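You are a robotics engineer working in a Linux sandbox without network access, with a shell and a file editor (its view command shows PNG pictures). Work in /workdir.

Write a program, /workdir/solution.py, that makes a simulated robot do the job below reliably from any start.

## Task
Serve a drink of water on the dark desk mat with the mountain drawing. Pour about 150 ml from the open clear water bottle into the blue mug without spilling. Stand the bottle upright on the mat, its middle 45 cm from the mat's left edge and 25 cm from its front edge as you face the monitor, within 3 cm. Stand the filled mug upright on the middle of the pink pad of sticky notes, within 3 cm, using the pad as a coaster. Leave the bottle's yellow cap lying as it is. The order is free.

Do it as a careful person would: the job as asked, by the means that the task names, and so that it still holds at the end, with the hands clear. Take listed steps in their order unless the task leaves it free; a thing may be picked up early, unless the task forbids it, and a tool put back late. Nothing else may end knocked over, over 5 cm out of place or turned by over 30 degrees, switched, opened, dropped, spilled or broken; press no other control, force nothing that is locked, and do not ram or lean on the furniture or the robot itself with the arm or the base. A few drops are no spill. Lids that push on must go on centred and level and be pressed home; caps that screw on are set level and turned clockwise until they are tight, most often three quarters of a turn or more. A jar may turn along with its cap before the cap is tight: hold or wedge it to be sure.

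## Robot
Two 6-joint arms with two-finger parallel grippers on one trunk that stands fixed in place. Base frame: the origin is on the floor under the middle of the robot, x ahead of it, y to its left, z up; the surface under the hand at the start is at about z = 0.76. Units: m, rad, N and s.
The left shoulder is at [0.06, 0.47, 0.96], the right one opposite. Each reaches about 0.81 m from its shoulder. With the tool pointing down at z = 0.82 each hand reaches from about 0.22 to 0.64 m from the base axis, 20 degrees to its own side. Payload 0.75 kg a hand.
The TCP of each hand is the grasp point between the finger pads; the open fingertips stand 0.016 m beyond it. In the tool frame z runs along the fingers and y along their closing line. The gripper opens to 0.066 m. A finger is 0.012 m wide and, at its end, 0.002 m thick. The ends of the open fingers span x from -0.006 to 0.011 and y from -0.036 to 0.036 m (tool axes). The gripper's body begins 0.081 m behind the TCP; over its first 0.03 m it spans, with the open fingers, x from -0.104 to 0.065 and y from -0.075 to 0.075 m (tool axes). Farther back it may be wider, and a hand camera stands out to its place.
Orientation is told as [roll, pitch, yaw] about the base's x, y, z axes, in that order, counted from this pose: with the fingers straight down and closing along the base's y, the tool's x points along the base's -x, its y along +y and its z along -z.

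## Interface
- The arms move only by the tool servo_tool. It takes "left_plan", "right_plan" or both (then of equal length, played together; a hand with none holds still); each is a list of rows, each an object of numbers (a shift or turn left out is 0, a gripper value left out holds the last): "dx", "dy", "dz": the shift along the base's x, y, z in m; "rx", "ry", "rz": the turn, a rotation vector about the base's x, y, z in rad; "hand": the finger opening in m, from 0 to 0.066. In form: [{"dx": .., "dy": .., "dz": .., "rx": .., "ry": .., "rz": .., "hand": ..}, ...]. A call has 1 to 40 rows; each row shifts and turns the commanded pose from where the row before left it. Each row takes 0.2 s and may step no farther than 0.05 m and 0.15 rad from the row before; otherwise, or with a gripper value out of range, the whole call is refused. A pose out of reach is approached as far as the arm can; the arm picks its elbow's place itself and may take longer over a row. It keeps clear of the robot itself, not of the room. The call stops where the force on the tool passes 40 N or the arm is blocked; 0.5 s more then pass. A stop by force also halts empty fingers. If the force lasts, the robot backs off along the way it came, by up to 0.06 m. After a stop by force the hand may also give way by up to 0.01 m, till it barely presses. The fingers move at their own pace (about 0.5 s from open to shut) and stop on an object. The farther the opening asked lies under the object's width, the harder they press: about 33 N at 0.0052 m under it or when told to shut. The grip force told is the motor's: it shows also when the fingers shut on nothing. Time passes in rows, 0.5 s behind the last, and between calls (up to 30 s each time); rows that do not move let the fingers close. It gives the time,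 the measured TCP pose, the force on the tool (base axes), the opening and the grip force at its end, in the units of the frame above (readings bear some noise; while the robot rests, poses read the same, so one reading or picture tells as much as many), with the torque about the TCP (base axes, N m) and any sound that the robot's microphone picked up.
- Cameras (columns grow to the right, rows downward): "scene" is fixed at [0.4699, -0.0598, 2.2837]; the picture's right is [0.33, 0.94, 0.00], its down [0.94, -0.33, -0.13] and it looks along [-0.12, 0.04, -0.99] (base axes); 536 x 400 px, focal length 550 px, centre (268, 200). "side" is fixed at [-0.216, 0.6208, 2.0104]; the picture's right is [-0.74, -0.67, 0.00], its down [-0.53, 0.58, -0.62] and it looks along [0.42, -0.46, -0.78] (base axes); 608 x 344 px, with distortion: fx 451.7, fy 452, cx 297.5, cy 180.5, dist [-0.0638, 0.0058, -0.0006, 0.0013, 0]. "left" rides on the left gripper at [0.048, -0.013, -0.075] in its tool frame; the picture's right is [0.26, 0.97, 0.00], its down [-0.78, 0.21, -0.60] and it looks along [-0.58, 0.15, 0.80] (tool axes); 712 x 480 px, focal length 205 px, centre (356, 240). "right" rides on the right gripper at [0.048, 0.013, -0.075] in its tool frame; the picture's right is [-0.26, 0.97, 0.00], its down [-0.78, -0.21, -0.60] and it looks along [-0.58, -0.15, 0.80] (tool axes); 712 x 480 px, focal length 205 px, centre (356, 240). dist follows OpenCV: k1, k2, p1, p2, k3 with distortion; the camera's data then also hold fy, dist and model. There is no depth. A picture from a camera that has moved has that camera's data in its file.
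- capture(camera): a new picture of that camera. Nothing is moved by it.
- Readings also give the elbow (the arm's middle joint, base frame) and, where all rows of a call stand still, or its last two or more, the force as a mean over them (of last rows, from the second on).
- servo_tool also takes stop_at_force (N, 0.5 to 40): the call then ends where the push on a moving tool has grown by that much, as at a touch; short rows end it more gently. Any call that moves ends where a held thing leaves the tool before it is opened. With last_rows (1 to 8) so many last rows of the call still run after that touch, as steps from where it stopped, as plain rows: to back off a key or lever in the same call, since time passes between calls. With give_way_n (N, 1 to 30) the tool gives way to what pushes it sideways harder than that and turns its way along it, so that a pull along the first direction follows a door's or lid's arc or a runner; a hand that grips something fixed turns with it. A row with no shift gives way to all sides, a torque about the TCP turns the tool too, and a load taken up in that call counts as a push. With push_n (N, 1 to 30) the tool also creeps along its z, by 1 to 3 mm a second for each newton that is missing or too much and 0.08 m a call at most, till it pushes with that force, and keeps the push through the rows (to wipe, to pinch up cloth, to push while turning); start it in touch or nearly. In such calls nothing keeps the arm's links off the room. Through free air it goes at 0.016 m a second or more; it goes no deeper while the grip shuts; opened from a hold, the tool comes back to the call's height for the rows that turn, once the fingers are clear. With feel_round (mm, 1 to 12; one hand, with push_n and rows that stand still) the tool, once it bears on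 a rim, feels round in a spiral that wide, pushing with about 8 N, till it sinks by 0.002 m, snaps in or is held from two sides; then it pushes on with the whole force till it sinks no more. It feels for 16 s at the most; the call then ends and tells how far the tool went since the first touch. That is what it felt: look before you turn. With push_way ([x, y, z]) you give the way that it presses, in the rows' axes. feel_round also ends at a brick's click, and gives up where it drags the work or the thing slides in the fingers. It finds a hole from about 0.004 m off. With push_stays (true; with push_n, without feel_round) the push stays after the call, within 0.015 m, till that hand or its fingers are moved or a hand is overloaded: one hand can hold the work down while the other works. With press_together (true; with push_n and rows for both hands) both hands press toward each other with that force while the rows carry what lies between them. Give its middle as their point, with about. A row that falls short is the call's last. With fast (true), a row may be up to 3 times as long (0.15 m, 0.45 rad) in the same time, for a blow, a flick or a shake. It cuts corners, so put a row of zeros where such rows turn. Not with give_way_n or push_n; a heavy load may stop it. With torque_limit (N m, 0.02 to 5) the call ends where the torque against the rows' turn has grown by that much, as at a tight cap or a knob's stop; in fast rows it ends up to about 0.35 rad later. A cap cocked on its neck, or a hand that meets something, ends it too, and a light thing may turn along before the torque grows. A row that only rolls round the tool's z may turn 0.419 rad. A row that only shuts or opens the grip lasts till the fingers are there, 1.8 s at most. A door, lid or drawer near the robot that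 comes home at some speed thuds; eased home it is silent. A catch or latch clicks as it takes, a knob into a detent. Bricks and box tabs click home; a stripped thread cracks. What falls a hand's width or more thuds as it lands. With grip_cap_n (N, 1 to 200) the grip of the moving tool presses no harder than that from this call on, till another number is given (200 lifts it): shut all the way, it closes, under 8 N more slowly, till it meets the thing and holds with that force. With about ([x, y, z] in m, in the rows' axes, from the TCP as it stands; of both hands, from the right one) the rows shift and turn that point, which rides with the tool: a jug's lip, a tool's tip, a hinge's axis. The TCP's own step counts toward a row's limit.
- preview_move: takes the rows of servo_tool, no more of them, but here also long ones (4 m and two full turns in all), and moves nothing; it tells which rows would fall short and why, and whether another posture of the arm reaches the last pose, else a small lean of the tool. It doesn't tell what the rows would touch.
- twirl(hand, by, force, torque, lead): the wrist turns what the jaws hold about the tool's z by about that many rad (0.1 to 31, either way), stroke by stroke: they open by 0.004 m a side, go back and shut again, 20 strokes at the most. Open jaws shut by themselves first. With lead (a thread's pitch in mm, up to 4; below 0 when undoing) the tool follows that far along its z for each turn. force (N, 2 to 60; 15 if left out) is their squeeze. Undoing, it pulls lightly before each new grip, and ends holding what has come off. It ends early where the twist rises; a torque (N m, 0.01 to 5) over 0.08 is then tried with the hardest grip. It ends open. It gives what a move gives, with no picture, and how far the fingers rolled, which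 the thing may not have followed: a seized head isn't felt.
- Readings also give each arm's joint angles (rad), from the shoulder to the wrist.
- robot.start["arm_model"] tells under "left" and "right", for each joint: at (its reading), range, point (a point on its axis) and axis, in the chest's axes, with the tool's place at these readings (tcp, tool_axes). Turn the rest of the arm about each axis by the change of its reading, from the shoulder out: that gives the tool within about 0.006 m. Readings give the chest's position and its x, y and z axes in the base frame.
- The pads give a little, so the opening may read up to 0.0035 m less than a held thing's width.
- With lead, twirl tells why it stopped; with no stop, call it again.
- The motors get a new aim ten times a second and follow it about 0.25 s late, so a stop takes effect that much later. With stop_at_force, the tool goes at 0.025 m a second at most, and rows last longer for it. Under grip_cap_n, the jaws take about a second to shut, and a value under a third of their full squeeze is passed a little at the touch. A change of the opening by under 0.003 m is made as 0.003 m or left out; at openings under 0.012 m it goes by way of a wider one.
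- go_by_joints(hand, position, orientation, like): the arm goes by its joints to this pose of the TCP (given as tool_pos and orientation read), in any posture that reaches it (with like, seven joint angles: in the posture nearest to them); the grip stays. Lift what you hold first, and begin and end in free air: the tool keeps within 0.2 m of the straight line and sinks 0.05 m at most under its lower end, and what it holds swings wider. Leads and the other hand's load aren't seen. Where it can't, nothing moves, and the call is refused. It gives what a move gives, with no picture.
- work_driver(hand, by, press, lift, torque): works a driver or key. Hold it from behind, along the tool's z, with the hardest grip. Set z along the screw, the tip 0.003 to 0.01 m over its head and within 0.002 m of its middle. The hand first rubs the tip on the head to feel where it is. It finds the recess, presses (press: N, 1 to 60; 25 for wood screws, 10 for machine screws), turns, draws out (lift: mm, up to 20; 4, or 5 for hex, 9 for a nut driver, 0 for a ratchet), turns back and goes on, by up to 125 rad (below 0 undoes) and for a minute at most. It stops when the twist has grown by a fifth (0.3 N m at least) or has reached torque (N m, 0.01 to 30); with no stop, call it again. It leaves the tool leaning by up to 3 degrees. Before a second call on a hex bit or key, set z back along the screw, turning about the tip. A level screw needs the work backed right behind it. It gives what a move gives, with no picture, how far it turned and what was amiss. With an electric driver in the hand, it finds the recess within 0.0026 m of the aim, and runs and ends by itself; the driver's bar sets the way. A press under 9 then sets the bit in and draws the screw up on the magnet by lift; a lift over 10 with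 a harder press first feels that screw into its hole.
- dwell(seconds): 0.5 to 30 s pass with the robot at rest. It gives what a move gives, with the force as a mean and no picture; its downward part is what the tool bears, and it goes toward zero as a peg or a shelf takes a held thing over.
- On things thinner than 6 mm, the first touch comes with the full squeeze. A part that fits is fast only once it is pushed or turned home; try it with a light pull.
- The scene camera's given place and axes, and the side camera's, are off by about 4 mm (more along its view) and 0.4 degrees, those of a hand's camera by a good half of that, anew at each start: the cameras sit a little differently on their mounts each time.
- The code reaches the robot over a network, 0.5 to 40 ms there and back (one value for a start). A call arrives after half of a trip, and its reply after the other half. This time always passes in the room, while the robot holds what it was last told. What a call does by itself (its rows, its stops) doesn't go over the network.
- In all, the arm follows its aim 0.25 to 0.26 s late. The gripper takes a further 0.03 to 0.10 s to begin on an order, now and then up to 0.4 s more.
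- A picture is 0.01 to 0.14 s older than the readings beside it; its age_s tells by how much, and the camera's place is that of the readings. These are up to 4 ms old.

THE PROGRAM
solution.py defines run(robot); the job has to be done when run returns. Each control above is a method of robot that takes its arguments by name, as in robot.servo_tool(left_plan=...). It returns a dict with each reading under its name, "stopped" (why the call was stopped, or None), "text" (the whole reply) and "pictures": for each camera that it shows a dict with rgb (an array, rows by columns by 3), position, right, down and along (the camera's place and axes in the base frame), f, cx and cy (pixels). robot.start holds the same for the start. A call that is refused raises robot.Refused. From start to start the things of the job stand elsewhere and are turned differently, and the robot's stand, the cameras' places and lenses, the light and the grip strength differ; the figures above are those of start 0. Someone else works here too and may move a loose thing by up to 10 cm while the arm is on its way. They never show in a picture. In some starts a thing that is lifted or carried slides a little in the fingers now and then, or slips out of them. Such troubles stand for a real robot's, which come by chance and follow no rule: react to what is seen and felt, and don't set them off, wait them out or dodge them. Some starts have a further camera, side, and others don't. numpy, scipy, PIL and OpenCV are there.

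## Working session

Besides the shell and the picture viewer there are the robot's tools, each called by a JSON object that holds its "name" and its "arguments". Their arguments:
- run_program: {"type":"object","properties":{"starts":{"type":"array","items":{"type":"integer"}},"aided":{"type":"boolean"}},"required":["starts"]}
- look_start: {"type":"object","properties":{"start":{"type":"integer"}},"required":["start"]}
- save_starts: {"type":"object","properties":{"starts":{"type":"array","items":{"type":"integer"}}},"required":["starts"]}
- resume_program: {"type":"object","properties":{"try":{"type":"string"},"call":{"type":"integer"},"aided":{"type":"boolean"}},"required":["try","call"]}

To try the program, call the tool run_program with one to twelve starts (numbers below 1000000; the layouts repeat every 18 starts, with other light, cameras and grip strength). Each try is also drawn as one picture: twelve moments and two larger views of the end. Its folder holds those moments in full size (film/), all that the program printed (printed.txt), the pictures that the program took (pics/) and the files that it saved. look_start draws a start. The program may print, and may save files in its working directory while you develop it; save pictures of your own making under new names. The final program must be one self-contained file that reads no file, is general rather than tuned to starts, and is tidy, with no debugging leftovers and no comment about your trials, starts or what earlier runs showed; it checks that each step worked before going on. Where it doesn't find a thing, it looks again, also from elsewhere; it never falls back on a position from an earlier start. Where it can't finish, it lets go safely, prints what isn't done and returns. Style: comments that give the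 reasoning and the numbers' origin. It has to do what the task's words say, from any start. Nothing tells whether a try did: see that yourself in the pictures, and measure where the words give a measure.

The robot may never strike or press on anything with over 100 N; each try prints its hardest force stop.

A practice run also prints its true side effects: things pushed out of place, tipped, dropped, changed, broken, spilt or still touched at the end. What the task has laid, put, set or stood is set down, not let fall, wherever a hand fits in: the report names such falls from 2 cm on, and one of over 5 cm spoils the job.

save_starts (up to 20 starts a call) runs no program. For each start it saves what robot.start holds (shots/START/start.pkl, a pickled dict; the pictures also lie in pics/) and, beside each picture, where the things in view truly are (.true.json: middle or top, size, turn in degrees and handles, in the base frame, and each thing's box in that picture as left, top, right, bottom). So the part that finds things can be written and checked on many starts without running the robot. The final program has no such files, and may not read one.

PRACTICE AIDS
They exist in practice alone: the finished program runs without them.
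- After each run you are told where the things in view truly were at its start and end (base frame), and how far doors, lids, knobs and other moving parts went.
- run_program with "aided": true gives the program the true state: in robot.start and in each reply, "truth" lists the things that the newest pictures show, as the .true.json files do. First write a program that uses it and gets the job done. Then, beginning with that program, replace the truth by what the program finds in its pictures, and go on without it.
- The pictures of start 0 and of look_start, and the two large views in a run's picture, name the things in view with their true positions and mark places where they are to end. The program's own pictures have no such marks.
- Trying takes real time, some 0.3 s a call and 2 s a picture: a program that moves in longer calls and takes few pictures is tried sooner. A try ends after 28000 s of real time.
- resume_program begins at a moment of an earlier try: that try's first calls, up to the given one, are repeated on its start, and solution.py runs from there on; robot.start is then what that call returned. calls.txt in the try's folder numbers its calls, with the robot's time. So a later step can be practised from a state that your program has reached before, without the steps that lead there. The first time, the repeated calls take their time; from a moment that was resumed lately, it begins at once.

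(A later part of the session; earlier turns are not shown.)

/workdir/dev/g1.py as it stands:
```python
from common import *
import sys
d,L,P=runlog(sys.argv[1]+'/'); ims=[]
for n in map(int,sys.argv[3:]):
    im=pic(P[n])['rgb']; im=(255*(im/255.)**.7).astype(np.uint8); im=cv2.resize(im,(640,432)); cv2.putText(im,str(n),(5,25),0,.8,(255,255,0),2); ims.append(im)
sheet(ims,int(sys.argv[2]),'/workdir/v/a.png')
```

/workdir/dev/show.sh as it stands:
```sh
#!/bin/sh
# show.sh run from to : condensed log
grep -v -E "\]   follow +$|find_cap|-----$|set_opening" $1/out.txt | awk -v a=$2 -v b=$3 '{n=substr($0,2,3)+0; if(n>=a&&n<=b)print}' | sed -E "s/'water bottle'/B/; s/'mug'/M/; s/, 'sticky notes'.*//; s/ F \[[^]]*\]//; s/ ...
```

{"name": "run_program", "arguments": {"starts": [1028,1031,1033,1035,1037], "aided": true}}

```text
start 1028: the program ran to its end; ended at 204 s after 185 calls; force stops 0; side effects: none; picture: runs/013_start1028/film.png
truly, at the start (base frame, m): water bottle middle [0.472, -0.081, 0.87], turned 12.0 degrees; mug middle [0.469, 0.087, 0.811], turned 90.0 degrees; desk mat top [0.42, 0.01, 0.763], turned -90.0 degrees; sticky notes middle [0.357, 0.04, 0.768], turned -163.0 degrees; lid middle [0.4, -0.23, 0.77], turned -90.0 degrees; headphone amplifier power switch middle [0.635, -0.167, 0.94], turned to -0.0 degrees (shut 0.0, open 34.0); headphone level knob middle [0.634, -0.216, 0.942], turned to 0.0 degrees (shut 0.0, open 270.0); desk mat middle [0.46, -0.005, 0.762], turned -90.0 degrees; computer power button middle [0.639, -0.335, 0.979], slid to -0.0 (shut 0.0, open 0.002); amplifier volume knob middle [0.641, 0.282, 0.902], turned to 0.0 degrees (shut 0.0, open 270.0); watch puck middle [0.595, -0.276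, 0.793], turned to 0.0 degrees (shut 0.0, open 88.0); headphone amplifier middle [0.72, -0.187, 0.94], turned -90.0 degrees; amplifier valve middle [0.72, 0.246, 0.966], turned -90.0 degrees; audio converter middle [0.721, -0.183, 0.897], turned -90.0 degrees; remote control middle [0.678, 0.194, 0.826], turned -90.0 degrees; remote control middle [0.678, -0.054, 0.826], turned -90.0 degrees
truly, at the end (base frame, m): water bottle middle [0.511, -0.004, 0.87], turned 40.0 degrees; mug middle [0.363, 0.047, 0.821], turned 57.0 degrees; desk mat top [0.42, 0.01, 0.763], turned -90.0 degrees; sticky notes middle [0.357, 0.039, 0.768], turned -163.0 degrees; mini computer middle [0.736, -0.397, 0.961], turned -91.0 degrees
truly, parts that move: headphone amplifier power switch turns from 0 (shut) to 34 (open) degrees: -0 at the start, -0 to -0 on the way, -0 at the end; headphone level knob turns from 0 (shut) to 270 (open) degrees: 0 at the start, 0 to 0 on the way, 0 at the end; computer power button slides from 0 (shut) to 2 (open) mm: -0 at the start, -0 to -0 on the way, -0 at the end; amplifier volume knob turns from 0 (shut) to 270 (open) degrees: 0 at the start, 0 to 0 on the way, 0 at the end; watch puck turns from 0 (shut) to 88 (open) degrees: 0 at the start, 0 to 0 on the way, 0 at the end; amplifier gain switch turns from 0 (shut) to 34 (open) degrees: -0 at the start, -0 to -0 on the way, -0 at the end; amplifier power switch turns from 0 (shut) to 34 (open) degrees: -0 at the start, -0 to -0 on the way, -0 at the end; screen standby button slides from 0 (shut) to 2 (open) mm: -0 at the start, -0 to -0 on the way, -0 at the end
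[17] Setback: the mug is not where it was.
[18] The mug now stands at [0.6 0. ].
[168] The mug holds 149 ml.
[185] Done: the drink is served.
bottle-goal [-1.  -1.4  0. ] mug-pad [-3.8 -7.3 10. ]

start 1031: the program ran to its end; ended at 418 s after 266 calls; force stops 0; side effects: none; picture: runs/013_start1031/film.png
truly, at the start (base frame, m): water bottle middle [0.447, -0.249, 0.87], turned 123.0 degrees; mug middle [0.433, 0.039, 0.811], turned 90.0 degrees; desk mat top [0.37, -0.14, 0.763], turned -90.0 degrees; sticky notes middle [0.271, -0.089, 0.768], turned 48.0 degrees; headphone level knob middle [0.584, -0.366, 0.942], turned to 0.0 degrees (shut 0.0, open 270.0); desk mat middle [0.41, -0.155, 0.762], turned -90.0 degrees; input button middle [0.591, -0.366, 0.898], slid to -0.0 (shut 0.0, open 0.002); lid middle [0.35, -0.38, 0.77], turned -90.0 degrees; headphone amplifier middle [0.67, -0.337, 0.94], turned -90.0 degrees; amplifier volume knob middle [0.591, 0.132, 0.902], turned to 0.0 degrees (shut 0.0, open 270.0); remote control middle [0.628, -0.204, 0.826], turned -90.0 degrees; audio converter middle [0.671, -0.333, 0.897], turned -90.0 degrees; organiser tray middle [0.646, -0.196, 0.825], turned -90.0 degrees; monitor screen middle [0.689, -0.07, 1.184], turned to -0.0 degrees (shut 0.0, open 14.0); watch puck middle [0.545, -0.426, 0.793], turned to 0.0 degrees (shut 0.0, open 88.0); game controller middle [0.695, -0.092, 0.918], turned -84.0 degrees
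truly, at the end (base frame, m): water bottle middle [0.447, -0.249, 0.87], turned 123.0 degrees; mug middle [0.275, -0.08, 0.821], turned 72.0 degrees; desk mat top [0.37, -0.14, 0.763], turned -90.0 degrees; sticky notes middle [0.271, -0.089, 0.768], turned 48.0 degrees; mini computer middle [0.686, -0.547, 0.961], turned -91.0 degrees; headphone level knob middle [0.584, -0.366, 0.942], turned to 0.0 degrees (shut 0.0, open 270.0); drive dock middle [0.686, -0.548, 0.894], turned -91.0 degrees; watch puck middle [0.545, -0.426, 0.793], turned to 0.0 degrees (shut 0.0, open 88.0); wireless charger middle [0.569, -0.462, 0.77], turned -89.0 degrees; lid middle [0.35, -0.38, 0.77], turned -90.0 degrees; monitor power button middle [0.691, -0.396, 1.046], slid to -0.0 (shut 0.0, open 0.002); media keypad middle [0.636, -0.599, 0.768], turned -89.0 degrees; headphones middle [0.766, -0.708, 0.992], turned 4.0 degrees; headphone amplifier middle [0.67, -0.337, 0.94], turned -90.0 degrees; audio converter middle [0.671, -0.333, 0.897], turned -90.0 degrees
truly, parts that move: headphone level knob turns from 0 (shut) to 270 (open) degrees: 0 at the start, 0 to 0 on the way, 0 at the end; input button slides from 0 (shut) to 2 (open) mm: -0 at the start, -0 to -0 on the way, -0 at the end; amplifier volume knob turns from 0 (shut) to 270 (open) degrees: 0 at the start, 0 to 0 on the way, 0 at the end; monitor screen turns from 0 (shut) to 14 (open) degrees: -0 at the start, -0 to -0 on the way, -0 at the end; watch puck turns from 0 (shut) to 88 (open) degrees: 0 at the start, 0 to 0 on the way, 0 at the end; computer power button slides from 0 (shut) to 2 (open) mm: -0 at the start, -0 to -0 on the way, -0 at the end; amplifier gain switch turns from 0 (shut) to 34 (open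) degrees: -0 at the start, -0 to -0 on the way, -0 at the end; amplifier power switch turns from 0 (shut) to 34 (open) degrees: -0 at the start, -0 to -0 on the way, -0 at the end
[14] Setback: the mug is not where it was.
[64] The bottle now stands at [ 0.3 -0.4].
[64] Setback: the bottle has been moved.
[79] The bottle now stands at [ 0.3 -0.4].
[79] Setback: the bottle has been moved.
[94] The bottle now stands at [ 0.3 -0.4].
[94] Setback: the bottle has been moved.
[109] The bottle now stands at [ 0.3 -0.4].
[109] Setback: the bottle has been moved.
[124] The bottle now stands at [ 0.3 -0.4].
[124] Setback: the bottle has been moved.
[139] The bottle now stands at [ 0.3 -0.4].
[139] Setback: the bottle has been moved.
[154] The bottle now stands at [ 0.3 -0.4].
[154] Setback: the bottle has been moved.
[169] The bottle now stands at [ 0.3 -0.4].
[169] Setback: the bottle has been moved.
[184] The bottle now stands at [ 0.3 -0.4].
[184] Setback: the bottle has been moved.
[199] The bottle now stands at [ 0.3 -0.4].
[199] Setback: the bottle has been moved.
[214] The bottle now stands at [ 0.3 -0.4].
[214] Setback: the bottle has been moved.
[229] The bottle now stands at [ 0.3 -0.4].
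[229] Setback: the bottle has been moved.
[244] The bottle now stands at [ 0.3 -0.4].
[244] Setback: the bottle has been moved.
[259] The bottle now stands at [ 0.3 -0.4].
[259] Setback: the bottle has been moved.
[266] Not done: pour the drink; stand the bottle on its place
bottle-goal [-13.  -93.5   0. ] mug-pad [-2.1 -7.4 10. ]

start 1033: the program ran to its end; ended at 439 s after 317 calls; force stops 0; side effects: water bottle tipped; spilled 46 ml or g; something was spilt; picture: runs/013_start1033/film.png
truly, at the start (base frame, m): water bottle middle [0.513, -0.109, 0.87], turned 20.0 degrees; mug middle [0.331, 0.159, 0.811], turned 90.0 degrees; desk mat top [0.37, 0.06, 0.763], turned -90.0 degrees; sticky notes middle [0.297, -0.006, 0.768], turned -79.0 degrees; speaker middle [0.728, -0.731, 1.058], turned -117.0 degrees; amplifier volume knob middle [0.591, 0.332, 0.902], turned to 0.0 degrees (shut 0.0, open 270.0); desk mat middle [0.411, 0.046, 0.762], turned -90.0 degrees; monitor screen middle [0.689, 0.13, 1.184], turned to -0.0 degrees (shut 0.0, open 14.0); amplifier valve middle [0.67, 0.296, 0.966], turned -90.0 degrees; speaker stand middle [0.726, -0.727, 0.838], turned -117.0 degrees; remote control middle [0.628, 0.244, 0.826], turned -90.0 degrees; portable drive middle [0.682, 0.228, 0.895], turned -90.0 degrees; lens cover middle [0.639, 0.146, 1.4], turned to -0.0 degrees (shut 0.0, open 150.0)
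truly, at the end (base frame, m): water bottle middle [0.471, 0.067, 0.794], turned -10.0 degrees; mug middle [0.299, 0.008, 0.821], turned 93.0 degrees; desk mat top [0.37, 0.06, 0.763], turned -90.0 degrees; sticky notes middle [0.297, -0.006, 0.768], turned -79.0 degrees; speaker middle [0.728, -0.731, 1.058], turned -117.0 degrees; headphones middle [0.766, -0.508, 0.992], turned 4.0 degrees; mini computer middle [0.686, -0.347, 0.961], turned -91.0 degrees; speaker stand middle [0.726, -0.727, 0.838], turned -117.0 degrees; drive dock middle [0.686, -0.348, 0.894], turned -91.0 degrees; headphone charging cradle middle [0.766, -0.508, 0.884], turned -90.0 degrees; amplifier volume knob middle [0.591, 0.332, 0.902], turned to 0.0 degrees (shut 0.0, open 270.0); media keypad middle [0.636, -0.399, 0.768], turned -89.0 degrees
truly, parts that move: amplifier volume knob turns from 0 (shut) to 270 (open) degrees: 0 at the start, 0 to 0 on the way, 0 at the end; monitor screen turns from 0 (shut) to 14 (open) degrees: -0 at the start, -0 to -0 on the way, -0 at the end; lens cover turns from 0 (shut) to 150 (open) degrees: -0 at the start, -0 to -0 on the way, -0 at the end; screen standby button slides from 0 (shut) to 2 (open) mm: -0 at the start, -0 to -0 on the way, -0 at the end; mute button slides from 0 (shut) to 2 (open) mm: -0 at the start, -0 to -0 on the way, -0 at the end; headphone level knob turns from 0 (shut) to 270 (open) degrees: 0 at the start, 0 to 0 on the way, 0 at the end; watch puck turns from 0 (shut) to 88 (open) degrees: 0 at the start, 0 to 0 on the way, 0 at the end; headphone amplifier power switch turns from 0 (shut) to 34 (open) degrees: -0 at the start, -0 to -0 on the way, -0 at the end
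[66] Setback: the bottle has slid in the fingers.
[198] The mug holds 152 ml.
[215] The bottle now stands at [ 0.4 -0.2].
[223] Setback: the bottle is not where it was.
[231] Setback: the bottle is not where it was.
[239] Setback: the bottle is not where it was.
[247] Setback: the bottle is not where it was.
[255] Setback: the bottle is not where it was.
[263] Setback: the bottle is not where it was.
[268] The bottle now stands at [ 0.4 -0.2].
[268] Setback: there is no way for the right hand.
[275] The bottle now stands at [ 0.4 -0.2].
[275] Setback: there is no way for the right hand.
[276] The bottle now stands at [0.5 0.1].
[280] The bottle now stands at [ 0.4 -0.2].
[280] Setback: there is no way for the right hand.
[290] Setback: the bottle is not where it was.
[298] Setback: the bottle is not where it was.
[303] The bottle now stands at [ 0.4 -0.2].
[303] Setback: there is no way for the right hand.
[313] Setback: the bottle is not where it was.
[317] Not done: stand the bottle on its place
bottle-goal [37.  64.3  0. ] mug-pad [ 0.2 -7.4 10. ]

start 1035: the program ran to its end; ended at 202 s after 167 calls; force stops 0; side effects: none; picture: runs/013_start1035/film.png
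truly, at the start (base frame, m): water bottle middle [0.409, -0.174, 0.87], turned -158.0 degrees; mug middle [0.495, 0.073, 0.811], turned 90.0 degrees; desk mat top [0.37, -0.09, 0.763], turned -90.0 degrees; sticky notes middle [0.247, -0.191, 0.768], turned 95.0 degrees; headphone level knob middle [0.584, -0.316, 0.942], turned to 0.0 degrees (shut 0.0, open 270.0); input button middle [0.592, -0.316, 0.898], slid to -0.0 (shut 0.0, open 0.002); lid middle [0.35, -0.33, 0.77], turned -90.0 degrees; computer power button middle [0.589, -0.435, 0.979], slid to -0.0 (shut 0.0, open 0.002); desk mat middle [0.411, -0.104, 0.762], turned -90.0 degrees; headphone amplifier middle [0.67, -0.286, 0.94], turned -90.0 degrees; audio converter middle [0.671, -0.283, 0.897], turned -90.0 degrees; watch puck middle [0.545, -0.376, 0.793], turned to 0.0 degrees (shut 0.0, open 88.0); amplifier volume knob middle [0.591, 0.182, 0.902], turned to 0.0 degrees (shut 0.0, open 270.0); remote control middle [0.628, -0.154, 0.826], turned -90.0 degrees; organiser tray middle [0.646, -0.146, 0.825], turned -90.0 degrees; wireless charger middle [0.569, -0.412, 0.77], turned -89.0 degrees
truly, at the end (base frame, m): water bottle middle [0.464, -0.107, 0.87], turned -171.0 degrees; mug middle [0.253, -0.176, 0.821], turned 85.0 degrees; desk mat top [0.37, -0.09, 0.763], turned -90.0 degrees; sticky notes middle [0.247, -0.19, 0.768], turned 96.0 degrees; mini computer middle [0.686, -0.497, 0.961], turned -91.0 degrees; drive dock middle [0.686, -0.498, 0.894], turned -91.0 degrees; headphone level knob middle [0.584, -0.316, 0.942], turned to 0.0 degrees (shut 0.0, open 270.0); watch puck middle [0.545, -0.376, 0.793], turned to 0.0 degrees (shut 0.0, open 88.0); wireless charger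 middle [0.569, -0.412, 0.77], turned -89.0 degrees; lid middle [0.35, -0.33, 0.77], turned -90.0 degrees; headphones middle [0.766, -0.658, 0.992], turned 4.0 degrees; speaker middle [0.728, -0.881, 1.058], turned -117.0 degrees
truly, parts that move: headphone level knob turns from 0 (shut) to 270 (open) degrees: 0 at the start, 0 to 0 on the way, 0 at the end; input button slides from 0 (shut) to 2 (open) mm: -0 at the start, -0 to -0 on the way, -0 at the end; computer power button slides from 0 (shut) to 2 (open) mm: -0 at the start, -0 to -0 on the way, -0 at the end; watch puck turns from 0 (shut) to 88 (open) degrees: 0 at the start, 0 to 0 on the way, 0 at the end; amplifier volume knob turns from 0 (shut) to 270 (open) degrees: 0 at the start, 0 to 0 on the way, 0 at the end; monitor screen turns from 0 (shut) to 14 (open) degrees: -0 at the start, -0 to -0 on the way, -0 at the end; monitor turntable turns from 0 (shut) to 6 (open) degrees: 0 at the start, 0 to 0 on the way, 0 at the end; headphone amplifier power switch turns from 0 (shut) to 34 (open) degrees: -0 at the start, -0 to -0 on the way, -0 at the end
[147] The mug holds 147 ml.
[167] Done: the drink is served.
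bottle-goal [ 3.  -1.5  0. ] mug-pad [ 2.2 -2.7 10. ]

start 1037: the program ran to its end; ended at 282 s after 225 calls; force stops 0; side effects: none; picture: runs/013_start1037/film.png
truly, at the start (base frame, m): water bottle middle [0.478, 0.016, 0.87], turned -145.0 degrees; mug middle [0.424, 0.363, 0.811], turned 90.0 degrees; desk mat top [0.37, 0.06, 0.763], turned -90.0 degrees; sticky notes middle [0.286, -0.087, 0.768], turned 74.0 degrees; amplifier volume knob middle [0.591, 0.332, 0.902], turned to 0.0 degrees (shut 0.0, open 270.0); mini computer middle [0.686, -0.347, 0.961], turned -91.0 degrees; drive dock middle [0.686, -0.348, 0.894], turned -91.0 degrees; previous track key middle [0.628, -0.375, 0.785], slid to -0.0 (shut 0.0, open 0.003); amplifier valve middle [0.67, 0.296, 0.966], turned -90.0 degrees; media keypad middle [0.636, -0.399, 0.768], turned -89.0 degrees; headphone level knob middle [0.584, -0.166, 0.942], turned to 0.0 degrees (shut 0.0, open 270.0); wireless charger middle [0.569, -0.262, 0.77], turned -89.0 degrees; watch puck middle [0.545, -0.226, 0.793], turned to 0.0 degrees (shut 0.0, open 88.0); headphones middle [0.766, -0.508, 0.992], turned 4.0 degrees; valve amplifier middle [0.677, 0.358, 0.906], turned -90.0 degrees; lid middle [0.35, -0.18, 0.77], turned -90.0 degrees
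truly, at the end (base frame, m): water bottle middle [0.466, 0.041, 0.87], turned 157.0 degrees; mug middle [0.292, -0.08, 0.821], turned 81.0 degrees; desk mat top [0.37, 0.06, 0.763], turned -90.0 degrees; sticky notes middle [0.286, -0.088, 0.768], turned 74.0 degrees; speaker middle [0.728, -0.731, 1.058], turned -117.0 degrees; mini computer middle [0.686, -0.347, 0.961], turned -91.0 degrees; headphones middle [0.766, -0.508, 0.992], turned 4.0 degrees; speaker stand middle [0.726, -0.727, 0.838], turned -117.0 degrees; drive dock middle [0.686, -0.348, 0.894], turned -91.0 degrees; amplifier volume knob middle [0.591, 0.332, 0.902], turned to 0.0 degrees (shut 0.0, open 270.0)
truly, parts that move: amplifier volume knob turns from 0 (shut) to 270 (open) degrees: 0 at the start, 0 to 0 on the way, 0 at the end; previous track key slides from 0 (shut) to 3 (open) mm: -0 at the start, -0 to -0 on the way, -0 at the end; headphone level knob turns from 0 (shut) to 270 (open) degrees: 0 at the start, 0 to 0 on the way, 0 at the end; watch puck turns from 0 (shut) to 88 (open) degrees: 0 at the start, 0 to 0 on the way, 0 at the end; screen standby button slides from 0 (shut) to 2 (open) mm: -0 at the start, -0 to -0 on the way, -0 at the end; monitor turntable turns from 0 (shut) to 6 (open) degrees: 0 at the start, 0 to 0 on the way, 0 at the end; mute button slides from 0 (shut) to 2 (open) mm: -0 at the start, -0 to -0 on the way, -0 at the end; headphone amplifier power switch turns from 0 (shut) to 34 (open) degrees: -0 at the start, -0 to -0 on the way, -0 at the end
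[164] The mug holds 149 ml.
[165] Setback: the bottle has slid in the fingers.
[225] Done: the drink is served.
bottle-goal [ 3.  -3.6  0. ] mug-pad [  2.  -10.7  10. ]
```

```bash
cd /workdir; dev/show.sh runs/013_start1033 196 222 | sed -E 's/ sl .*//' | cut -c1-210
```

```text
[196 228.3] follow load [431.4 -80.8 803.9] tilt 1.5 
[196 228.3] move right to [421.3 -83.9 896.9] err(tool) [-3.6 -3.1 -0.8] rot [ 1.9 0.8 -0.7] w 0.0569
[197 228.3] truth {B: ([428, -88, 872], 11), M: ([299, 8, 821], 0)
[197 228.3] fit_bottle foot [435. -82.8 804. ] dlabel [ 0.4 -0.7 -0.1] lean [-2.9 2. ] q 1.43 (1.9s)
[197 228.3] fit_bottle foot [435. -82.8 804. ] dlabel [ 0.2 -0.4 12.9] lean [-2.9 2. ] q 1.43 (1.9s)
[197 228.3] fit_bottle foot [438.2 -82.8 774.4] dlabel [-2.3 -5.9 -2.1] lean [-6.4 -1.7] q 1.11 (1.8s)
[197 228.3] check_load bottle height 97.1 axis(tool) [-53.1 -3.2 -21.2] loose False foot [435. -82.8 804. ] tilt 3.5 (5.6s)
[198 228.3] truth {B: ([428, -87, 872], 10), M: ([299, 8, 821], 0)
[198 228.3] fit_rim [296.9 -11.8 773. ] q 0.93 
[198 228.3] water_in_mug 152.3756867293615 
[198 228.3] PRINT The mug holds 152 ml.
[199 228.3] truth {B: ([428, -87, 872], 10), M: ([299, 8, 821], 0)
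[199 228.3] find_pad [294.7 -4.2 763. ] q 0.20 
[199 228.3] find_mug [292.4 -7.3 763. ] q 0.65 
[199 228.3] fit_rim [292.9 -8.5 763. ] q 0.78 
[199 228.3] find_mug [294.9 -8.5 773. ] q 0.69 
[199 228.3] fit_rim [295.4 -9.5 773. ] q 0.78 
[200 235.2] follow load [436.6 -78.6 803.6] tilt 1.2 
[200 235.2] move right to [428.9 -88.1 890.1] err(tool) [-10.6 -0.2 -1.6] rot [ 0.3 -1.2 0.3] w 0.0569
[200 235.2] plan_route room [48.9 41.2] min 40.5 len 125.8 
[201 237.6] follow load [451.6 37.8 776.7] tilt 2.1 
[201 237.6] move right to [453.6 37.3 890.1] err(tool) [16.6 3.1 1.4] rot [-0.4 1.4 1.5] w 0.0566
[202 237.6] truth {B: ([453, 14, 861], 41), M: ([299, 8, 821], 0)
[202 237.6] find_pad [297.5 -5.6 763. ] q 0.16 
[202 237.6] find_mug [292.4 -7.3 763. ] q 0.64 
[202 237.6] fit_rim [292.9 -8.5 763. ] q 0.77 
[202 237.6] find_mug [294.9 -8.5 773. ] q 0.69 
[202 237.6] fit_rim [295.3 -9.4 773. ] q 0.73 
[203 237.6] truth {B: ([453, 14, 861], 41), M: ([299, 8, 821], 0)
[203 237.6] fit_bottle foot [434.2 42.4 761.9] dlabel [-17.4 4.6 -14.8] lean [1.7 1.2] q 0.38 (0.9s)
[203 237.6] fit_bottle foot [436.5 32.4 763.5] dlabel [-14.8 -5.1 -0.2] lean [1.7 1.2] q 0.40 (0.9s)
[203 237.6] fit_bottle foot [476.9 28.9 746.1] dlabel [26.1 -8.3 -2.7] lean [1.7 1.2] q 0.37 (1.0s)
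[203 237.6] check_load bottle height 97.1 axis(tool) [-53.1 -3.2 -21.2] loose False foot [451.6 37.8 776.7] tilt 2.1 (2.8s)
[204 241.6] follow load [453.3 47.7 773.2] tilt 0.9 
[204 241.6] move right to [453.6 37.3 869.1] err(tool) [-2.3 2.9 2. ] rot [-0.5 -0. 0.8] w 0.0566
[205 242.3] follow load [454.5 48.5 773.2] tilt 0.5 
[205 242.3] move right to [453.6 37.3 869.1] err(tool) [-2.3 3. 2.2] rot [-0.3 -0.5 0. ] w 0.0566
[206 243] follow load [454. 48.3 773. ] tilt 0.4 
[206 243] move right to [453.6 37.3 869.1] err(tool) [-2.1 3.7 2. ] rot [-0.5 -0.5 -0.2] w 0.0566
[207 243.7] follow load [454.5 47.1 773.3] tilt 0.3 
[207 243.7] move right to [453.6 37.3 869.1] err(tool) [-2.1 2.7 1.4] rot [-0.4 -0.1 0.1] w 0.0566
[208 244.4] follow load [456.1 47.3 773.6] tilt 0.9 
[209 245.1] follow load [456.3 48.3 773.2] tilt 1.0 
[210 245.9] follow load [456.7 49.3 772.6] tilt 1.3 
[211 246.6] follow load [457.7 51.1 771.3] tilt 1.5 
[213 250] move right to [460.3 31.2 923. ] err(tool) [12.1 0.3 3.3] rot [-0.2 1.6 0.1] w 0.0659
[214 251.5] move right to [450. -38. 923.] err(tool) [-3.9 0.4 -1.4] rot [ 0. -0.5 0.5] w 0.0659
[215 251.5] truth {B: ([471, 67, 794], 90), M: ([299, 8, 821], 0)
[215 251.5] find_pad [295. -5.9 763. ] q 0.20 
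[215 251.5] find_mug [292.4 -7.3 763. ] q 0.65 
[215 251.5] fit_rim [292.8 -8.5 763. ] q 0.78 
[215 251.5] find_mug [294.8 -8.5 773. ] q 0.69 
[215 251.5] fit_rim [295.4 -9.5 773. ] q 0.81 
[215 251.5] find_bottle [ 390.4 -171.3 763. ] q 0.19 
[215 251.5] PRINT The bottle now stands at [ 0.4 -0.2].
[215 251.5] plan_route room [-19. 35.] min -19.0 len 825.9 (0.9s)
[216 258.9] move right to [ 370. -610. 1060.] err(tool) [-14.7 2.1 0.8] rot [ 0.4 -0.8 -1.2] w 0.0659
[216 258.9] plan_route room [55.8 59.1] min 55.8 len 536.6 
[217 263] move left to [ 240. 550. 1060.] err(tool) [-1.4 -3. -7.3] rot [ 0.9 -0.7 0.3] w 0.0659
[218 263] truth {B: ([471, 67, 794], 90), M: ([299, 8, 821], 0)
[218 263] find_pad [295.3 -5.5 763. ] q 0.20 
[218 263] find_mug [292.4 -7.3 763. ] q 0.64 
[218 263] fit_rim [293. -8.5 763. ] q 0.70 
[218 263] find_mug [295. -8.5 773. ] q 0.69 
[218 263] fit_rim [295.5 -9.3 773. ] q 0.79 
[218 263] find_handle 93.0 
[218 263] find_bottle [494.4 108.7 763. ] q 0.14 
[218 263] plan_route room [37.9 42.6] min 34.9 len 621.3 (1.0s)
[219 268.1] move right to [ 434. -160.7 943.5] err(tool) [ 6.7 -0.9 -1.8] rot [0.2 0.5 0. ] w 0.0659
[220 268.1] truth {B: ([471, 67, 794], 90), M: ([299, 8, 821], 0)
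[220 268.1] find_pad [294.8 -4.8 763. ] q 0.20 
[220 268.1] find_mug [292.4 -7.3 763. ] q 0.65 
[220 268.1] fit_rim [292.9 -8.5 763. ] q 0.73 
[220 268.1] find_mug [294.9 -8.5 773. ] q 0.70 
[220 268.1] fit_rim [295.4 -9.4 773. ] q 0.78 
[220 268.1] find_bottle [494.4 108.7 763. ] q 0.14 
[220 268.1] plan_route room [67.9 42.6] min 42.6 len 151.3 
[221 270.2] move right to [444.8 -16.8 902. ] err(tool) [4.4 0.7 0.5] rot [-0.3 0.2 0.3] w 0.0659
[222 270.2] truth {B: ([471, 67, 794], 90), M: ([299, 8, 821], 0)
[222 270.2] find_pad [296.6 -5.5 763. ] q 0.19 
[222 270.2] find_mug [292.4 -7.3 763. ] q 0.66 
[222 270.2] fit_rim [292.9 -8.5 763. ] q 0.71 
[222 270.2] find_mug [294.9 -8.5 773. ] q 0.71 
[222 270.2] fit_rim [295.3 -9.4 773. ] q 0.76 
[222 270.2] find_bottle [494.4 108.7 763. ] q 0.14 
```

```bash
cd /workdir; dev/show.sh runs/013_start1031 58 66 | sed -E 's/ sl .*//' | grep -E "find_|PRINT|truth|move" | cut -c1-170; cat dev/show.sh
```

```text
[ 58 76.7] move left to [249.3 -61.6 964.9] err(tool) [ 2.4 -0.9 3.6] rot [ 0.1 0. -0. ] w 0.0660
[ 59 76.7] truth {B: ([447, -249, 870], 0), M: ([275, -80, 821], 0)
[ 59 76.7] find_mug [260.7 -98.8 773. ] q 0.76 
[ 61 83.8] move right to [ 376.6 -512.1 985.2] err(tool) [ 5.7 -0.2 3.8] rot [-0.5 0.5 0.7] w 0.0660
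[ 62 83.8] truth {B: ([447, -249, 870], 0), M: ([275, -80, 821], 0)
[ 62 83.8] find_pad [261.3 -92.5 763. ] q 0.07 
[ 62 83.8] find_mug [259.8 -97.7 763. ] q 0.92 
[ 62 83.8] find_mug [261.8 -99.1 773. ] q 0.92 
[ 62 83.8] find_bottle [ 439.8 -251.7 763. ] q 0.13 
[ 63 86.1] move right to [ 383.2 -374.3 902. ] err(tool) [-0.4 1.7 -1.7] rot [ 0. -0.3 0.6] w 0.0660
[ 64 86.1] truth {B: ([447, -249, 870], 0), M: ([275, -80, 821], 0)
[ 64 86.1] find_pad [261.4 -92. 763. ] q 0.08 
[ 64 86.1] find_mug [259.8 -97.7 763. ] q 0.91 
[ 64 86.1] find_mug [261.7 -99.2 773. ] q 0.92 
[ 64 86.1] find_bottle [ 339.8 -371.7 763. ] q 0.17 
[ 64 86.1] PRINT The bottle now stands at [ 0.3 -0.4].
[ 64 86.1] PRINT Setback: the bottle has been moved.
[ 65 86.1] truth {B: ([447, -249, 870], 0), M: ([275, -80, 821], 0)
[ 65 86.1] find_pad [261.1 -92.4 763. ] q 0.08 
[ 65 86.1] find_mug [259.8 -97.7 763. ] q 0.92 
[ 65 86.1] find_mug [261.8 -99.3 773. ] q 0.91 
[ 65 86.1] find_bottle [ 339.8 -371.7 763. ] q 0.17 
[ 66 88] move right to [ 381. -374.9 923. ] err(tool) [-0.7 -0.2 0.8] rot [-0.2 -0.1 -0.2] w 0.0660
#!/bin/sh
# show.sh run from to : condensed log
grep -v -E "\]   follow +$|find_cap|-----$|set_opening" $1/out.txt | awk -v a=$2 -v b=$3 '{n=substr($0,2,3)+0; if(n>=a&&n<=b)print}' | sed -E "s/'water bottle'/B/; s/'mug'/M/; s/, 'sticky notes'.*//; s/ F \[[^]]*\]//; s/\.0([],])/\1/g; s/ +/ /g" | cut -c1-170
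```

```bash
cd /workdir; dev/show.sh runs/013_start1033 56 196 | grep -E "truth|check_load|PRINT|take|fit_bottle foot" | awk '/truth/{t=$0; next} {if(t!="")print t; t=""; print}' | grep -v "fit_bottle" | cut -c1-170; dev/show.sh runs/013_start1033 186 197 | grep -E "truth|pouring|follow" | cut -c1-150; cd dev; grep capture ../runs/013_start1033/calls.txt | awk '$1>120 && $1<204{printf "%s ",$1}'
```

```text
[ 57 73.1] truth {B: ([513, -109, 870], 0), M: ([299, 8, 821], 0)
[ 59 76.1] truth {B: ([513, -109, 870], 0), M: ([299, 8, 821], 0)
[ 61 79] truth {B: ([513, -109, 870], 0), M: ([299, 8, 821], 0)
[ 62 82.5] take right width 0.0566 foot(tool) [89.1 1.2 18. ] 
[ 64 84.5] truth {B: ([511, -111, 870], 0), M: ([299, 8, 821], 0)
[ 64 84.5] check_load bottle height 113.9 axis(tool) [-54.9 -0.1 -16.3] loose True foot [ 511.2 -111.5 762.2] tilt 0.8 (6.1s)
[ 66 84.5] truth {B: ([510, -112, 870], 0), M: ([299, 8, 821], 0)
[ 66 84.5] PRINT Setback: the bottle has slid in the fingers.
[ 68 84.5] truth {B: ([510, -112, 870], 0), M: ([299, 8, 821], 0)
[ 68 84.5] check_load bottle height 113.9 axis(tool) [-54.9 -0. -16.4] loose True foot [ 511.5 -111.4 762.3] tilt 0.9 (5.3s)
[ 72 100] truth {B: ([470, -75, 904], 1), M: ([299, 8, 821], 0)
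[ 72 100] check_load bottle height 113.8 axis(tool) [-54.9 0.2 -16.5] loose True foot [467.8 -71.8 796.3] tilt 1.1 (6.3s)
[ 96 139.5] truth {B: ([465, -75, 870], 0), M: ([299, 8, 821], 0)
[ 98 143.2] truth {B: ([465, -75, 870], 0), M: ([299, 8, 821], 0)
[100 146.5] truth {B: ([465, -75, 870], 0), M: ([299, 8, 821], 0)
[102 149.4] truth {B: ([465, -75, 870], 0), M: ([299, 8, 821], 0)
[104 152.1] truth {B: ([465, -75, 870], 0), M: ([299, 8, 821], 0)
[106 155] truth {B: ([465, -75, 870], 0), M: ([299, 8, 821], 0)
[108 157.8] truth {B: ([465, -75, 870], 0), M: ([299, 8, 821], 0)
[110 160.6] truth {B: ([465, -75, 870], 0), M: ([299, 8, 821], 0)
[111 163.8] take right width 0.0569 foot(tool) [88.9 0.8 18.2] 
[113 165.1] truth {B: ([463, -77, 888], 1), M: ([299, 8, 821], 0)
[113 165.1] check_load bottle height 90.5 axis(tool) [-55.3 -1.1 -15.1] loose False foot [456.5 -78.2 781.2] tilt 1.4 (5.9s)
[119 175] truth {B: ([442, -77, 872], 10), M: ([299, 8, 821], 0)
[119 175] check_load bottle height 95.4 axis(tool) [-55.2 -2.3 -15.1] loose False foot [445.8 -66.5 806.7] tilt 1.1 (6.0s)
[122 185.5] truth {B: ([420, -86, 859], 44), M: ([299, 8, 821], 0)
[122 185.5] check_load bottle height 96.9 axis(tool) [-53.1 -5.4 -20.9] loose False foot [462. -90.3 808.9] tilt 39.5 (5.5s)
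[186 218.6] truth {B: ([403, -45, 947], 91), M: ([299, 8, 821], 0)
[186 218.6] pouring_way tilt 88.0 err [ 29.1 -47.9 -10.8] raise 40.0 
[187 219.4] follow load [468. -64.8 948.5] tilt 87.9 
[188 219.4] truth {B: ([404, -44, 949], 91), M: ([299, 8, 821], 0)
[188 219.4] pouring_way tilt 88.0 err [ 28.2 -47.4 -10.6] raise 40.0 
[189 220.2] follow load [468.1 -65. 949.3] tilt 88.1 
[190 220.2] truth {B: ([404, -44, 949], 91), M: ([299, 8, 821], 0)
[190 220.2] pouring_way tilt 88.0 err [ 28. -47.1 -10.4] raise 40.0 
[191 221] follow load [467.3 -66.2 946.1] tilt 87.9 
[192 221] truth {B: ([404, -46, 946], 91), M: ([299, 8, 821], 0)
[192 221] pouring_way tilt 88.7 err [ 28.5 -47.2 -10.3] raise 40.0 
[193 221.8] follow load [467.4 -67.5 947.2] tilt 88.5 
[194 221.8] truth {B: ([404, -46, 947], 91), M: ([299, 8, 821], 0)
[194 221.8] pouring_way tilt 74.7 err [ 28.5 -47.6 -10.3] raise 40.0 
[195 223] follow load [463.5 -64.7 904.1] tilt 75.1 
[195 223] pouring_way tilt 0.0 err [ 28.5 -47.6 -10.3] raise 40.0 
[196 228.3] follow load [431.4 -80.8 803.9] tilt 1.5 
[197 228.3] truth {B: ([428, -88, 872], 11), M: ([299, 8, 821], 0)
122 124 126 128 130 132 134 136 138 140 142 144 146 148 150 152 154 156 158 160 162 164 166 168 170 172 174 176 178 180 182 184 186 188 190 192 194 197 198 199 202 203 
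```

```bash
cd /workdir; dev/show.sh runs/013_start1033 111 126 | grep -v -E "find_|fit_rim" | sed -E 's/ sl .*//' | cut -c1-170; cd dev; python g1.py 013_start1033 2 113 119 122 190 197 203
```

```text
[111 163.8] take right width 0.0569 foot(tool) [88.9 0.8 18.2] 
[112 165.1] follow load [458.7 -78.9 781.1] tilt 1.5 
[112 165.1] move right to [465.3 -71.6 883.4] err(tool) [12.1 0.6 1. ] rot [0.2 1.5 0.2] w 0.0569
[113 165.1] truth {B: ([463, -77, 888], 1), M: ([299, 8, 821], 0)
[113 165.1] fit_bottle foot [456.5 -78.2 781.2] dlabel [-1.8 -0.3 0.1] lean [1.4 0.4] q 1.45 (2.0s)
[113 165.1] fit_bottle foot [456.3 -78.2 781.2] dlabel [-1.6 -0.1 13.1] lean [1.5 0.4] q 1.44 (1.9s)
[113 165.1] fit_bottle foot [465.4 -70.9 753.8] dlabel [3.7 3.6 0.7] lean [-1.1 -2.1] q 0.91 (2.0s)
[113 165.1] check_load bottle height 90.5 axis(tool) [-55.3 -1.1 -15.1] loose False foot [456.5 -78.2 781.2] tilt 1.4 (5.9s)
[114 165.1] truth {B: ([463, -77, 889], 1), M: ([299, 8, 821], 0)
[115 165.1] truth {B: ([462, -77, 889], 1), M: ([299, 8, 821], 0)
[115 165.1] locate span 3 [ 0.6 -5.3 -0.8] [-0.2 -0.2 -0.3] (0.5s)
[115 165.1] correct left offs [-1.4 -0.7 -0.6 3.1 0.6 1.6] q [-64.5 67.4 88.1 7.6 39.9 -21.5] 
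[116 173.8] follow load [459.6 -75.6 810.6] tilt 1.1 
[116 173.8] move right to [461.4 -73.6 893.5] err(tool) [-8. -1. 0.1] rot [-0.1 -1.1 -0.1] w 0.0569
[116 173.8] plan_route room [56.8 57.9] min 56.8 len 33.1 
[117 175] follow load [436.4 -80.9 811.3] tilt 1.8 
[117 175] move right to [431.2 -72.4 893.5] err(tool) [-7.8 -8. -2.6] rot [ 1.3 -1.1 -1.1] w 0.0569
[118 175] truth {B: ([443, -77, 872], 10), M: ([299, 8, 821], 0)
[119 175] truth {B: ([442, -77, 872], 10), M: ([299, 8, 821], 0)
[119 175] fit_bottle foot [445.8 -66.5 806.7] dlabel [11.2 13.6 -4.5] lean [-0.6 -1. ] q 1.36 (2.0s)
[119 175] fit_bottle foot [430.9 -84.6 804.6] dlabel [1.1 3.6 6.1] lean [2.7 4.3] q 1.28 (2.0s)
[119 175] fit_bottle foot [448.4 -67.4 778.4] dlabel [ 6.4 6.1 -5.5] lean [-4.8 -5. ] q 1.05 (1.9s)
[119 175] check_load bottle height 95.4 axis(tool) [-55.2 -2.3 -15.1] loose False foot [445.8 -66.5 806.7] tilt 1.1 (6.0s)
[120 175] truth {B: ([441, -77, 872], 11), M: ([299, 8, 821], 0)
[120 175] locate span 3 [ 0.2 -0.3 -0.3] [ 0.1 0. -0. ] (0.5s)
[120 175] correct left offs [-1.4 -0.8 -0.7 3.1 0.6 1.6] q [-64.5 67.4 88.1 7.6 39.9 -21.5] 
[120 175] pouring_way tilt 45.0 err [0. 0. 0.] raise 0.0 
[121 185.5] follow load [461.8 -98.9 812.6] tilt 42.5 
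[121 185.5] move right to [405.5 -78.6 890.2] err(tool) [ 1.1 10.5 -0.9] rot [-2.6 1. 2. ] w 0.0569
[122 185.5] truth {B: ([420, -86, 859], 44), M: ([299, 8, 821], 0)
[122 185.5] fit_bottle foot [462. -90.3 808.9] dlabel [-0.5 -1.8 -0.5] lean [-34.4 12. ] q 1.29 (1.7s)
[122 185.5] fit_bottle foot [488.3 -71.5 826.3] dlabel [ 6. 11.8 17.2] lean [-42.1 6. ] q 1.04 (1.9s)
[122 185.5] fit_bottle foot [484.3 -97.3 788.8] dlabel [-0.3 -5.4 -3.2] lean [-37.9 8.4] q 1.00 (1.9s)
[122 185.5] check_load bottle height 96.9 axis(tool) [-53.1 -5.4 -20.9] loose False foot [462. -90.3 808.9] tilt 39.5 (5.5s)
[122 185.5] pouring_way tilt 58.0 err [0. 0. 0.] raise 0.0 
[123 193] follow load [ 477.6 -101.2 833. ] tilt 57.9 
[123 193] move right to [398.9 -72.4 881. ] err(tool) [-1. -1.3 0.8] rot [-0.4 -0.6 -0.1] w 0.0569
[124 193] truth {B: ([423, -86, 867], 62), M: ([299, 8, 821], 0)
[124 193] fit_ring d [ 4.7 -24.8 -19.1] q 0.32 
[124 193] water_in_mug None 
[124 193] pouring_way tilt 58.0 err [ 2.3 -12.4 -9.5] raise 0.0 
[125 194] follow load [474. -92.3 835.1] tilt 58.3 
[125 194] move right to [396.6 -60. 890.6] err(tool) [3.1 5.8 0.1] rot [-0.5 0.2 -0.5] w 0.0569
[126 194] truth {B: ([419, -75, 868], 62), M: ([299, 8, 821], 0)
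[126 194] fit_ring d [ 13.6 -25.3 -19.1] q 0.43 
[126 194] water_in_mug None 
[126 194] pouring_way tilt 59.5 err [ 9.1 -25.1 -19.1] raise 18.0 
```

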